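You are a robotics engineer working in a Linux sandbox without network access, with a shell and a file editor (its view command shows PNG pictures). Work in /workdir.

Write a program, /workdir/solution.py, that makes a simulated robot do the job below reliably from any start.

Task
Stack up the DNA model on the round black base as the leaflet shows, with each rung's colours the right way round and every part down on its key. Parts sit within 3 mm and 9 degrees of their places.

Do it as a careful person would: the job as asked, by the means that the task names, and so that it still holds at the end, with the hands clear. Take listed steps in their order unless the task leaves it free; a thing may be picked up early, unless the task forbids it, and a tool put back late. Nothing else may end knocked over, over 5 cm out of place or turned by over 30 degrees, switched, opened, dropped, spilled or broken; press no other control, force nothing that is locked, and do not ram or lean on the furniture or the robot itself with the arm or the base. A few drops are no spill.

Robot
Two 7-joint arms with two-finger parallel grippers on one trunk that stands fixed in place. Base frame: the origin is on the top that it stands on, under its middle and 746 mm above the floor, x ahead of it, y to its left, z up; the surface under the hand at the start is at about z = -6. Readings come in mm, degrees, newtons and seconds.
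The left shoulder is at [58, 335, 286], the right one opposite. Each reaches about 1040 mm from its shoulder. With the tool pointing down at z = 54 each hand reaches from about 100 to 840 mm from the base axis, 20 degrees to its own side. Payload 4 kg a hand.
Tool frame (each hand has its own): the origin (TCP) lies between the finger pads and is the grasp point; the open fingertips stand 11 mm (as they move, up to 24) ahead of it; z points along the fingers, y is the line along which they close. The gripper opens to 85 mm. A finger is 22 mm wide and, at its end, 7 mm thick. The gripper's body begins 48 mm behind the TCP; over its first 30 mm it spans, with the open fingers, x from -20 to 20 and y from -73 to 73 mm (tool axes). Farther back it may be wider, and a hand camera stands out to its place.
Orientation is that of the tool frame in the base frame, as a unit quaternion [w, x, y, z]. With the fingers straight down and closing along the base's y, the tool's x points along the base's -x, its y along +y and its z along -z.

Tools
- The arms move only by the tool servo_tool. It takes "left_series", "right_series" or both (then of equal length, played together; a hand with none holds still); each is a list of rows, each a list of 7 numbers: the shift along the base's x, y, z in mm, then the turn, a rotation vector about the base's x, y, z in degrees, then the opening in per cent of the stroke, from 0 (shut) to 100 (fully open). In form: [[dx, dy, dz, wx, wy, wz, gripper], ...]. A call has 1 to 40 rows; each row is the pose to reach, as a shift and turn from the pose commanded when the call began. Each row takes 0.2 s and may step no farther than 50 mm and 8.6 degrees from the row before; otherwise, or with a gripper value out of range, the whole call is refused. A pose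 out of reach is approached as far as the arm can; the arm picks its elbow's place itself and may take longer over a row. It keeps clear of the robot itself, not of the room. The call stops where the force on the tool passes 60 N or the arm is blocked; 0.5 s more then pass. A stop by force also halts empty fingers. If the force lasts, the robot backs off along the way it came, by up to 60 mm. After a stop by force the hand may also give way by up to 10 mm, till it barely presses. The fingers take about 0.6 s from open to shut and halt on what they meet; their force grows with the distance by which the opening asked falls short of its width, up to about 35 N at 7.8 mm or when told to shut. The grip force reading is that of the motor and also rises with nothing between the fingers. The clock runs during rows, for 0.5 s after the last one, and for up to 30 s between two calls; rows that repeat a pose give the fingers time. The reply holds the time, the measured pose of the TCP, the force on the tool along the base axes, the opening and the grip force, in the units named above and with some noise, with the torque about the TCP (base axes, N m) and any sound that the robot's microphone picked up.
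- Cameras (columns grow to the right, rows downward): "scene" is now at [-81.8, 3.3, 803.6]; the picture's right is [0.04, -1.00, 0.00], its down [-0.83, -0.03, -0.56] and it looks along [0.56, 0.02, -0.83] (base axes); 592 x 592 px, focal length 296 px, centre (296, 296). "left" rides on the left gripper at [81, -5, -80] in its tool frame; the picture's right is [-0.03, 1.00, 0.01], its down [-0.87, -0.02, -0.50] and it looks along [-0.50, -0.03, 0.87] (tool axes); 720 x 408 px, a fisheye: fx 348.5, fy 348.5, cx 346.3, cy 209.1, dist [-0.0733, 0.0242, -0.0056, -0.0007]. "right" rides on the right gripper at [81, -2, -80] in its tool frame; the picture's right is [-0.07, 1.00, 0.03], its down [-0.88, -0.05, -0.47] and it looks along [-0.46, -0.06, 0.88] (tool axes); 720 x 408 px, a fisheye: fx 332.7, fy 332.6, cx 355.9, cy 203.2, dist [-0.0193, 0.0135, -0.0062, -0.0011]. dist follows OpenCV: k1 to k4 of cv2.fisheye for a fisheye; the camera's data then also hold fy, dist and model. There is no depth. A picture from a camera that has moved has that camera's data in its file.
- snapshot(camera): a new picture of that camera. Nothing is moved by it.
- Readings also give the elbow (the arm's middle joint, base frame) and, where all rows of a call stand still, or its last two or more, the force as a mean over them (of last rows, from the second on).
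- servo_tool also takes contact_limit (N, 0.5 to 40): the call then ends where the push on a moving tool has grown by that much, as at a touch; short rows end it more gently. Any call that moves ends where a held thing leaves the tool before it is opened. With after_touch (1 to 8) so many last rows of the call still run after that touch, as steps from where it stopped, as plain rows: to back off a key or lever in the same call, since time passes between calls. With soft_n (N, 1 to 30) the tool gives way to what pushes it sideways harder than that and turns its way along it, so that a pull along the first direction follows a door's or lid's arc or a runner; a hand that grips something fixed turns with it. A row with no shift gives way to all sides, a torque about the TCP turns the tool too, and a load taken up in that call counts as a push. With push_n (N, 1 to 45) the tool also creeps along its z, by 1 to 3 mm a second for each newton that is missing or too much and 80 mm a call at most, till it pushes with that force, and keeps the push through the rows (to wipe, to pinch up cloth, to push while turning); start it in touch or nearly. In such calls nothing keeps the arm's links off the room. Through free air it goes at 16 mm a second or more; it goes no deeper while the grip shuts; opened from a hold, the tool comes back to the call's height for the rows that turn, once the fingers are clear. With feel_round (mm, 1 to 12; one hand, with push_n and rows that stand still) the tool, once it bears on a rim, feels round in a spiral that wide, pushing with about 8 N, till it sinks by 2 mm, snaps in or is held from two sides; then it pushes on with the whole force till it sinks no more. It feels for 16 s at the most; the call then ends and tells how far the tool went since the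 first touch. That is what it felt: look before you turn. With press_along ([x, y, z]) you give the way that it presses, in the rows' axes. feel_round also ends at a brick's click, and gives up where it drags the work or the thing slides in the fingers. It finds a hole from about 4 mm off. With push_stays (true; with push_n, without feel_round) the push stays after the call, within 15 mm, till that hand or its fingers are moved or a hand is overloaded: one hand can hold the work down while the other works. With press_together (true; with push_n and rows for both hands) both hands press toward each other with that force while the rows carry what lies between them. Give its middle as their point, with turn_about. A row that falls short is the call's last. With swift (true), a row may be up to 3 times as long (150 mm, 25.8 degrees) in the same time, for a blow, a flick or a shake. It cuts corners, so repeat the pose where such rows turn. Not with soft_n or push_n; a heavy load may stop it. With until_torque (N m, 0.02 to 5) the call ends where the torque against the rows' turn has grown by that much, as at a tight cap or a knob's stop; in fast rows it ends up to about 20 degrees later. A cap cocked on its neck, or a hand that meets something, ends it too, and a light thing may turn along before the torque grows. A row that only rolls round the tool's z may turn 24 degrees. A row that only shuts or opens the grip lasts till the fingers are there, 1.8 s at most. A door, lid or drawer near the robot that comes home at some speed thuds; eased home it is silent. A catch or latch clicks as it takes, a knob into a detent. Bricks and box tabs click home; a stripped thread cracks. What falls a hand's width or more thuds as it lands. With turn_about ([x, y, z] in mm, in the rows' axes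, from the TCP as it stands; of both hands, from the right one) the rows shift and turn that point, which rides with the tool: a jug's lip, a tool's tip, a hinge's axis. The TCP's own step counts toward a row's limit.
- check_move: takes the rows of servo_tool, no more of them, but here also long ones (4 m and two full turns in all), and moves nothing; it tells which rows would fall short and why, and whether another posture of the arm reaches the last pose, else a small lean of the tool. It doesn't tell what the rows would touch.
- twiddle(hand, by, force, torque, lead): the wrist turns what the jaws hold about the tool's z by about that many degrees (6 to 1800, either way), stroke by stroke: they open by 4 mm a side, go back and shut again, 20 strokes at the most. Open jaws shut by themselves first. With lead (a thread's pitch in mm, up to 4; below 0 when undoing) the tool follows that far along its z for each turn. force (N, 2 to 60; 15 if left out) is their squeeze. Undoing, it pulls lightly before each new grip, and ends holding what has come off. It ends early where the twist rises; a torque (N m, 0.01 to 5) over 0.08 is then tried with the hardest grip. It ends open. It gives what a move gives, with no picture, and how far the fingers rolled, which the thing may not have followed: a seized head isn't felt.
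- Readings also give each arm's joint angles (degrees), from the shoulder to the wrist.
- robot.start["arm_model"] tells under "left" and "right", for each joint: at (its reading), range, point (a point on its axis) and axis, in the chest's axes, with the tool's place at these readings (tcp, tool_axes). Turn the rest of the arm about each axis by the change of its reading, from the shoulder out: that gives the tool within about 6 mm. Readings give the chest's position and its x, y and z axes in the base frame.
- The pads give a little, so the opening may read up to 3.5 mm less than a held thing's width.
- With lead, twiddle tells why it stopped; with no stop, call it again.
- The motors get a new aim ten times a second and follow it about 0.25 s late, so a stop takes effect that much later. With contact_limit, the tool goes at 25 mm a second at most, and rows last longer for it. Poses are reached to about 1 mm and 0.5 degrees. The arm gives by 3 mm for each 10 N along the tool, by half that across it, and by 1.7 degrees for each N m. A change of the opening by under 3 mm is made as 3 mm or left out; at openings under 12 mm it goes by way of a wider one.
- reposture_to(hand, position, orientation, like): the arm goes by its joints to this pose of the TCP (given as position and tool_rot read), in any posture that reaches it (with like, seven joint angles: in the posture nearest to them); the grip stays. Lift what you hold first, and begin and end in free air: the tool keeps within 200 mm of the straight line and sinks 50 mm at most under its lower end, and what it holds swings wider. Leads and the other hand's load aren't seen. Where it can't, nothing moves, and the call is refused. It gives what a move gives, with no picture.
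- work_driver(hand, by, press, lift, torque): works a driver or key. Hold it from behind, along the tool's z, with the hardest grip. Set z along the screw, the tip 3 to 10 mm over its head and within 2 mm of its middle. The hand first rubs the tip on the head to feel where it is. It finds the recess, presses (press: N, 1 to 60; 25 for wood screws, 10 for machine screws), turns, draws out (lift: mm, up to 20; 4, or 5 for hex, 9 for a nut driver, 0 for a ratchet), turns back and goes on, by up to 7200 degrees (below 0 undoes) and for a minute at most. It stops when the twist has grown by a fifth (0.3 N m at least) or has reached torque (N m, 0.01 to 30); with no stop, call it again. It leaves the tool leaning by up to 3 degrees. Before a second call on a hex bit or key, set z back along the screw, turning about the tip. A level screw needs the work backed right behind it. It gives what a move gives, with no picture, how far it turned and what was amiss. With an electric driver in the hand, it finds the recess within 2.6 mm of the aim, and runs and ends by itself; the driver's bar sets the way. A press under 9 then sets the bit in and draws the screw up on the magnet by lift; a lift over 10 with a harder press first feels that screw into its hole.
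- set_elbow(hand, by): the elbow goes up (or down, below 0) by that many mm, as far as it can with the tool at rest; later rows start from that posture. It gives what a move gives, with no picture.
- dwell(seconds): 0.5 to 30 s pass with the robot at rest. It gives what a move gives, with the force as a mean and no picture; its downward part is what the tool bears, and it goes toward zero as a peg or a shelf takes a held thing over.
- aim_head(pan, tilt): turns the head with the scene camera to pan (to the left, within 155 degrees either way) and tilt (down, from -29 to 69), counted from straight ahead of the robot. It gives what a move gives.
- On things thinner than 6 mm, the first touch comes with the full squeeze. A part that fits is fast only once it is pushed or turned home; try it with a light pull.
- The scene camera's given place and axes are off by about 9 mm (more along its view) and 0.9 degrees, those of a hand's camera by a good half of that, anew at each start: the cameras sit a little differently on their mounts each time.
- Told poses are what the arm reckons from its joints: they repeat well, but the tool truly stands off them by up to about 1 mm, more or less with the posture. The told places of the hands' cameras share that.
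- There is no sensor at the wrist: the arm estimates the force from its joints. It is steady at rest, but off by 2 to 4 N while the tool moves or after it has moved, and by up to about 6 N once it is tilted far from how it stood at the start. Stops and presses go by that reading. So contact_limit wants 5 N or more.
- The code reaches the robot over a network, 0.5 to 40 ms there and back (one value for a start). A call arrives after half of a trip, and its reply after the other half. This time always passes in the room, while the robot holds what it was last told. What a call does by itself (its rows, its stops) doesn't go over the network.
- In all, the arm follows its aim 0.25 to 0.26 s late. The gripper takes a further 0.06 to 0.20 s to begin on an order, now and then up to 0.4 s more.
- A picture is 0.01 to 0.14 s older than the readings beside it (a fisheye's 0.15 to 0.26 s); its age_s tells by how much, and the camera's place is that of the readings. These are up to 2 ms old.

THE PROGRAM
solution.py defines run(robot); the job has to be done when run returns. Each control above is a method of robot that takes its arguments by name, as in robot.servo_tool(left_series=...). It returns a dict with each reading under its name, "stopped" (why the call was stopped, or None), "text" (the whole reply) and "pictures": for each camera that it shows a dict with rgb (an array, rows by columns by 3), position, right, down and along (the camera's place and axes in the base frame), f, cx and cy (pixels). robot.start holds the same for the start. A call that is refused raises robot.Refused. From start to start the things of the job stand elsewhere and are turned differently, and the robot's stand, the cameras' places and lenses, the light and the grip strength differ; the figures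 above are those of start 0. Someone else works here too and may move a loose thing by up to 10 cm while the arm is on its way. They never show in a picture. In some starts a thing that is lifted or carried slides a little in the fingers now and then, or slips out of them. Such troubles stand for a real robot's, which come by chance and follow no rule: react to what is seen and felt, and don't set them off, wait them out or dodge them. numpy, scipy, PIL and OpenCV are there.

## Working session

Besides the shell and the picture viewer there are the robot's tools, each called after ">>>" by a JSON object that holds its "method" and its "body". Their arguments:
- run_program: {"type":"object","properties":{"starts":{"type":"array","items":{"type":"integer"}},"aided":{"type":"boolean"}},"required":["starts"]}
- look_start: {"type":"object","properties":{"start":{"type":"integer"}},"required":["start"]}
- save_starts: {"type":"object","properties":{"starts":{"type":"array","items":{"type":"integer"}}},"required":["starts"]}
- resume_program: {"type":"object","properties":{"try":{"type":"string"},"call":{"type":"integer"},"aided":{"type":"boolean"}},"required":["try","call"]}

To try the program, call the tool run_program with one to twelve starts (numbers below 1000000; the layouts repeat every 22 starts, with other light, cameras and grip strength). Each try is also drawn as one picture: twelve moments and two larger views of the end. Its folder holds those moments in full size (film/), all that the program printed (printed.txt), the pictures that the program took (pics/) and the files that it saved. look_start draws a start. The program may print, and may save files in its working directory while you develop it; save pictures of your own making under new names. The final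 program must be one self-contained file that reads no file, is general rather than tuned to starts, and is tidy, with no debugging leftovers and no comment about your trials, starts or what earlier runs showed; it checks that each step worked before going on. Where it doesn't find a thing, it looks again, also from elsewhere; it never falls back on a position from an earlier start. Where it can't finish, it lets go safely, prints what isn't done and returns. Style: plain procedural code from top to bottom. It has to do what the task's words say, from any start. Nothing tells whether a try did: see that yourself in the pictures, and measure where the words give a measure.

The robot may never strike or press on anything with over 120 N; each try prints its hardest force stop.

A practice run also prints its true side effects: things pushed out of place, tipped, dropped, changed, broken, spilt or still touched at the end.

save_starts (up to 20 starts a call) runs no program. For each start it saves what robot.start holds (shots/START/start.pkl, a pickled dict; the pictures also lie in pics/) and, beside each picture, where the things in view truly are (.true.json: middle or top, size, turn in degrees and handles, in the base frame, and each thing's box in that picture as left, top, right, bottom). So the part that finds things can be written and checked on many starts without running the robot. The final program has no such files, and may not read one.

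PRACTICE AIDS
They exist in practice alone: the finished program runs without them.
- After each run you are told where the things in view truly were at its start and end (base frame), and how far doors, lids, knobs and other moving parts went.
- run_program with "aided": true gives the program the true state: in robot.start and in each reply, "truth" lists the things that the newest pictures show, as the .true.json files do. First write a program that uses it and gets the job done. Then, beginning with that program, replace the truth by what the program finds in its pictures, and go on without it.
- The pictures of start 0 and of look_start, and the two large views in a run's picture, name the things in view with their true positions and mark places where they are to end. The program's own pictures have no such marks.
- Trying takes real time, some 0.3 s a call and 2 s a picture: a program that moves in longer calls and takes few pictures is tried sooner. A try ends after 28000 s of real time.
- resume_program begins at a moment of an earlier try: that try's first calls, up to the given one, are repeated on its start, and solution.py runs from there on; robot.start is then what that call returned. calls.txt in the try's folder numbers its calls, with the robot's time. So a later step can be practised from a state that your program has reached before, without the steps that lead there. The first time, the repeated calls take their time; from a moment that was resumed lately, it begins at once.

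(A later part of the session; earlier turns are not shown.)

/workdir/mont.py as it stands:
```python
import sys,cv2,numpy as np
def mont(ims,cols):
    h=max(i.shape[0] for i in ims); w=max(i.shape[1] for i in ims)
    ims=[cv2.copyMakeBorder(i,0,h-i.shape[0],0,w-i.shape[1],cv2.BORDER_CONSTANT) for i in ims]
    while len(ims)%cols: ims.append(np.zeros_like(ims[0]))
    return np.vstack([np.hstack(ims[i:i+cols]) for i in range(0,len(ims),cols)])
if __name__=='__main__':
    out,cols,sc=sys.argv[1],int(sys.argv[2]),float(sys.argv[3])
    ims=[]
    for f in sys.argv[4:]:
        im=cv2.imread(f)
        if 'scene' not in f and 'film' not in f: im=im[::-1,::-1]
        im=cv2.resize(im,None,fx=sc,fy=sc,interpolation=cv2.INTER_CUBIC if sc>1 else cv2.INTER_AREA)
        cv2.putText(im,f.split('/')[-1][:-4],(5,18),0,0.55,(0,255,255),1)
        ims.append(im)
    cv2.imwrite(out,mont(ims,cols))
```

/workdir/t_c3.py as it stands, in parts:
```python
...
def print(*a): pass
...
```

View /workdir/v/leaflets.png

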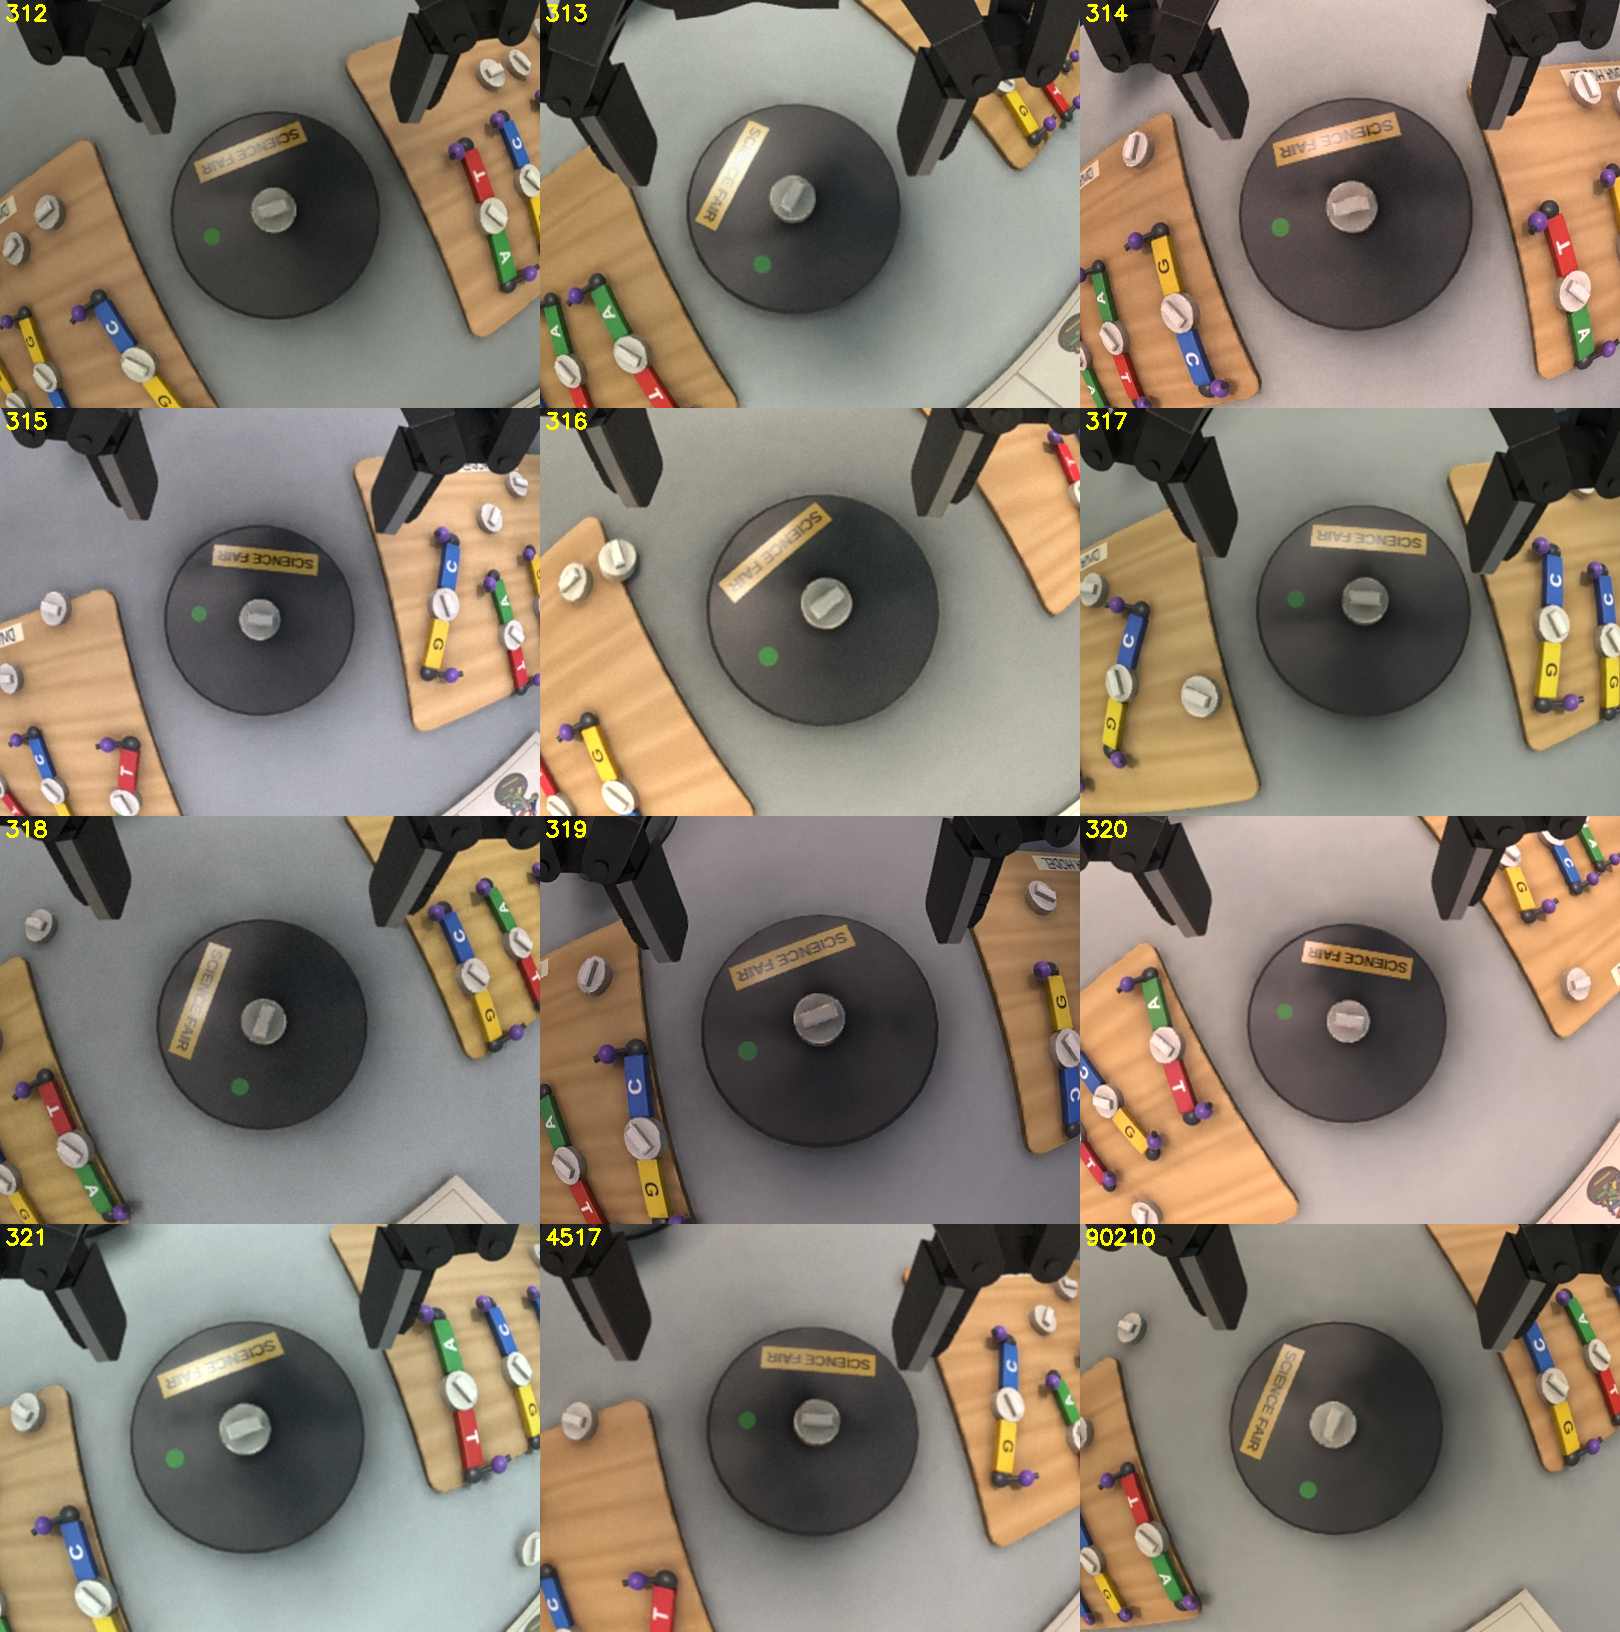

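View /workdir/v/s321.png

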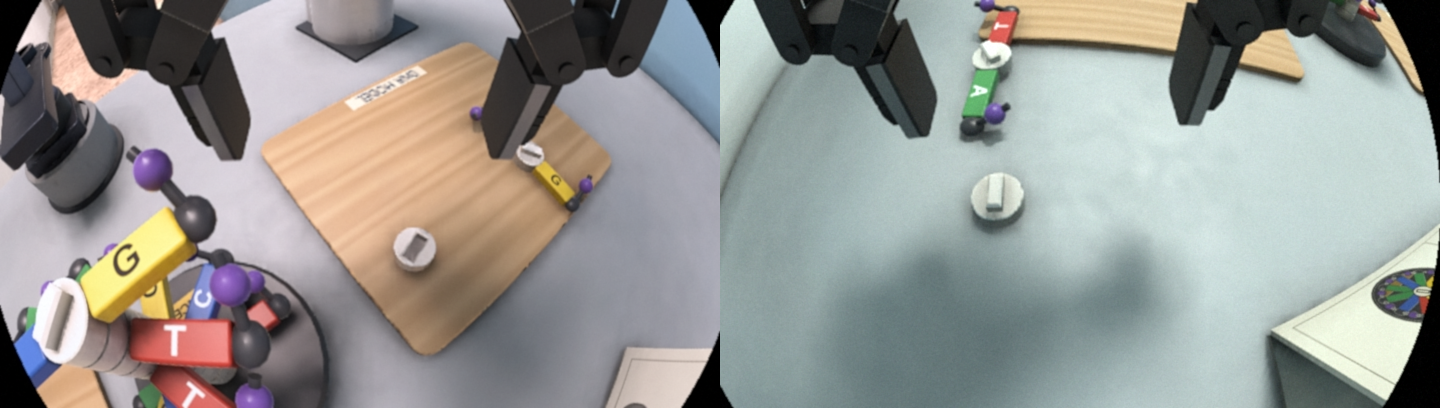

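```bash
cd /workdir && python3 - <<'EOF'
import glob,cv2
from mont import mont
ims=[]
for s in [312,313,314,315,316,317,318,319,320,321,4517,90210]:
    pics=sorted(glob.glob(f"runs/022_start{s}/pics/*.png"))[3:]
    hands=[p for p in pics if "scene" not in p]
    im=cv2.imread(hands[19])[:,70:650].copy(); cv2.putText(im,str(s),(5,20),0,0.7,(0,0,255),2); ims.append(im)
cv2.imwrite("v/leaflets.png",mont(ims,3))
EOF
cmp solution.py solution_final_021.py && python3 -c "import solution; print(solution.run)"
```

```text
<function run at 0x7f8081d663e0>
```

View /workdir/v/leaflets.png

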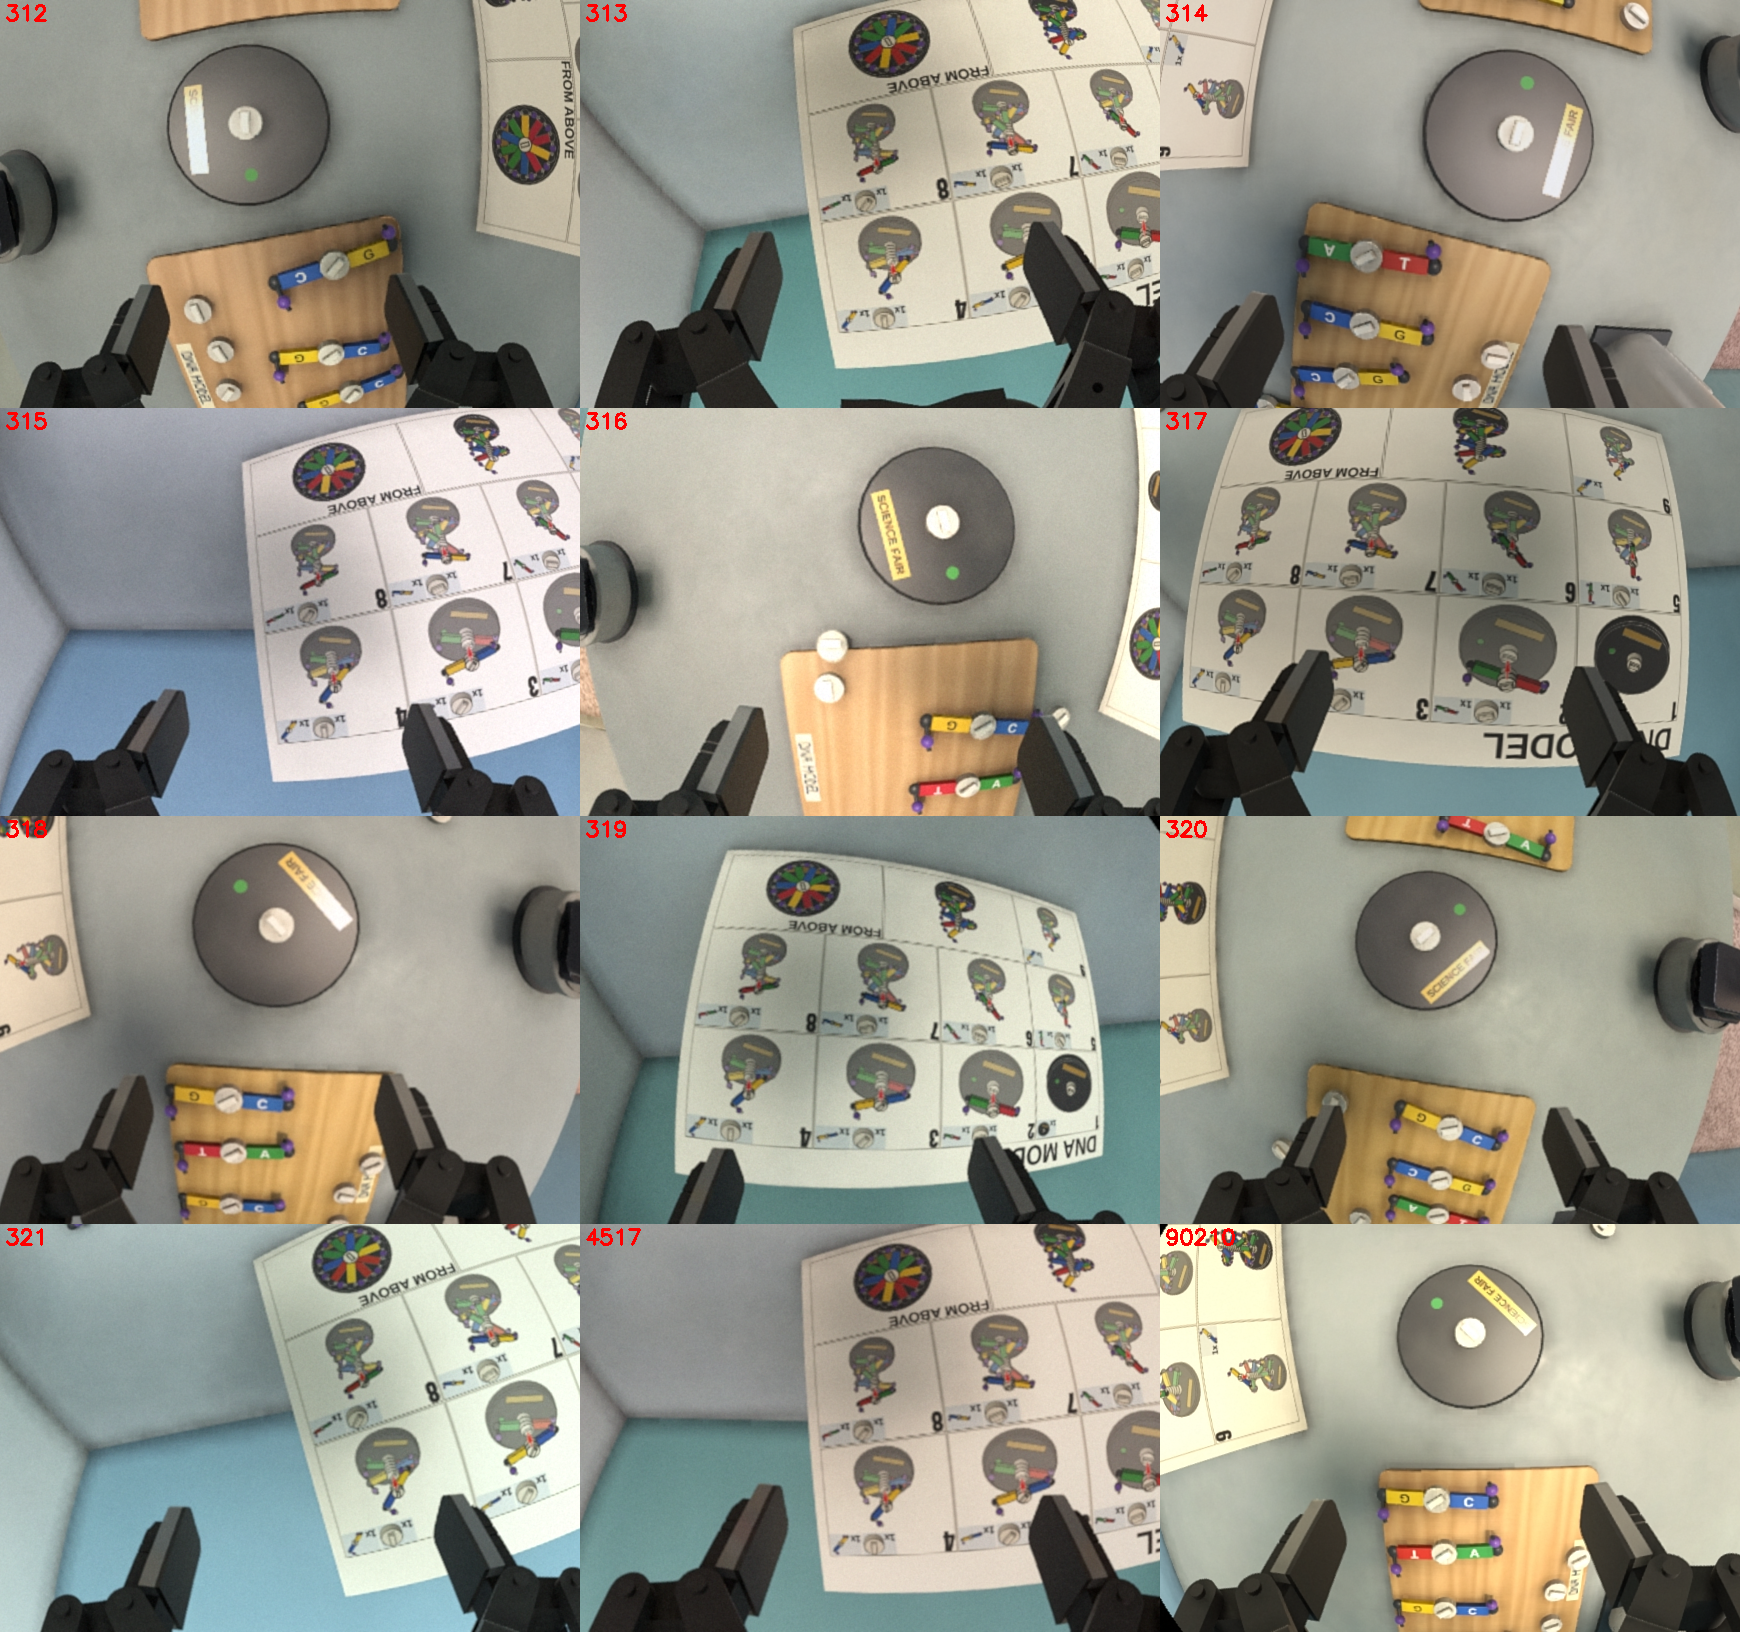

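```bash
cd /workdir && python3 - <<'EOF'
import glob,cv2
from mont import mont
ims=[]
for s in [312,314,316,318,320,90210]:
    pics=sorted(glob.glob(f"runs/022_start{s}/pics/*.png"))[3:]
    hands=[p for p in pics if "scene" not in p]
    im=cv2.imread(hands[18])[::-1,::-1][:,70:650].copy(); cv2.putText(im,str(s),(5,20),0,0.7,(0,0,255),2); ims.append(im)
cv2.imwrite("v/leaflets2.png",mont(ims,3))
EOF
```

```text
(no output)
```

View /workdir/v/leaflets2.png

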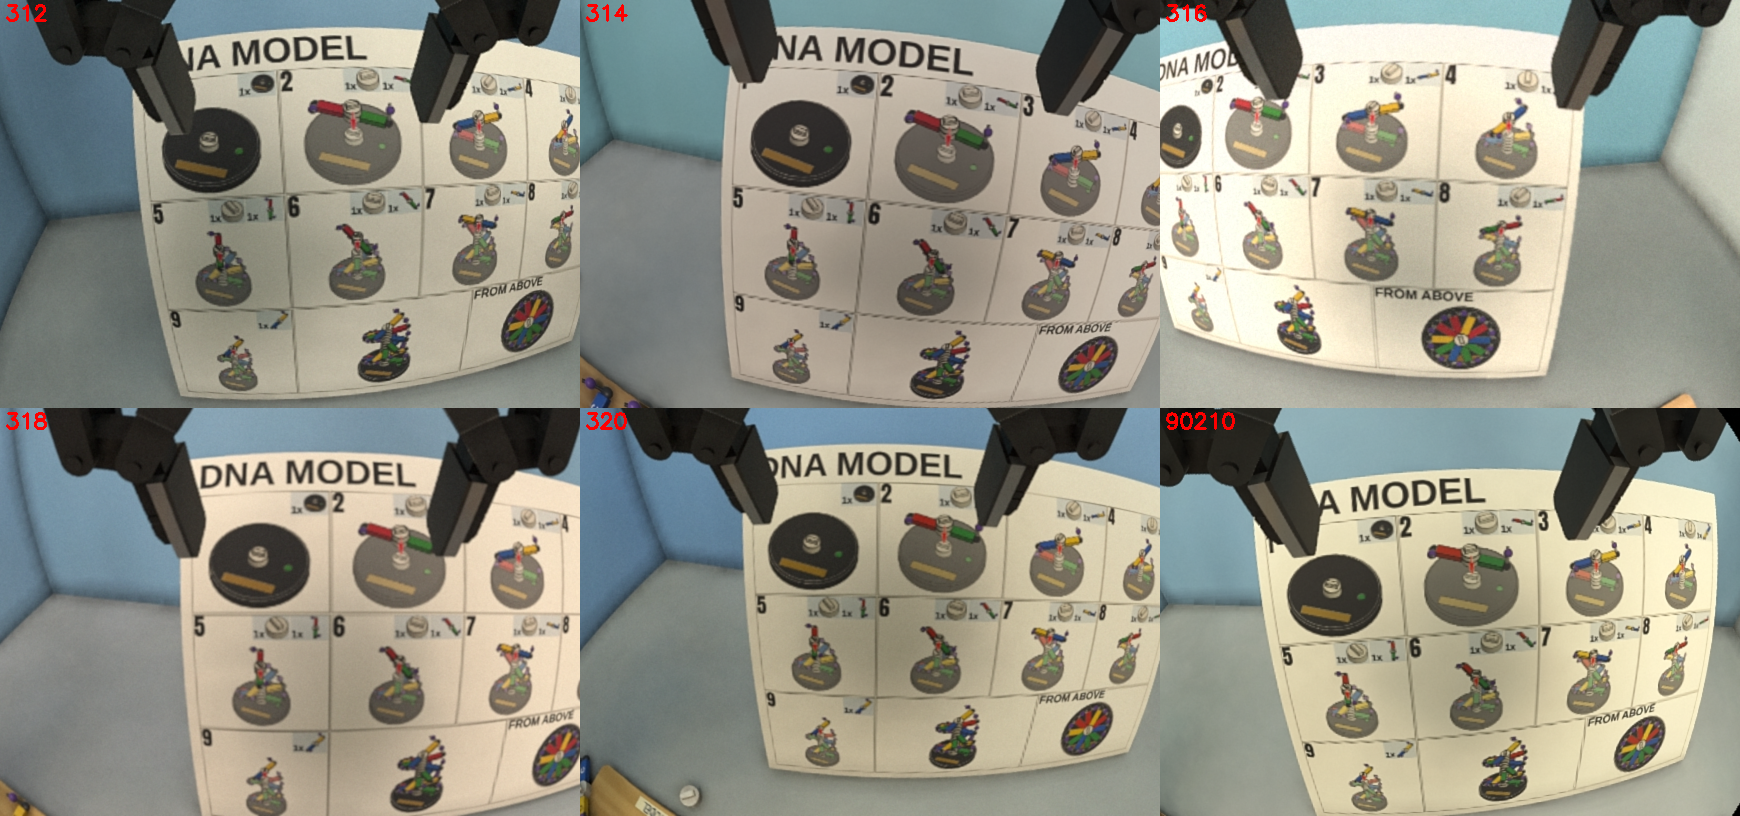

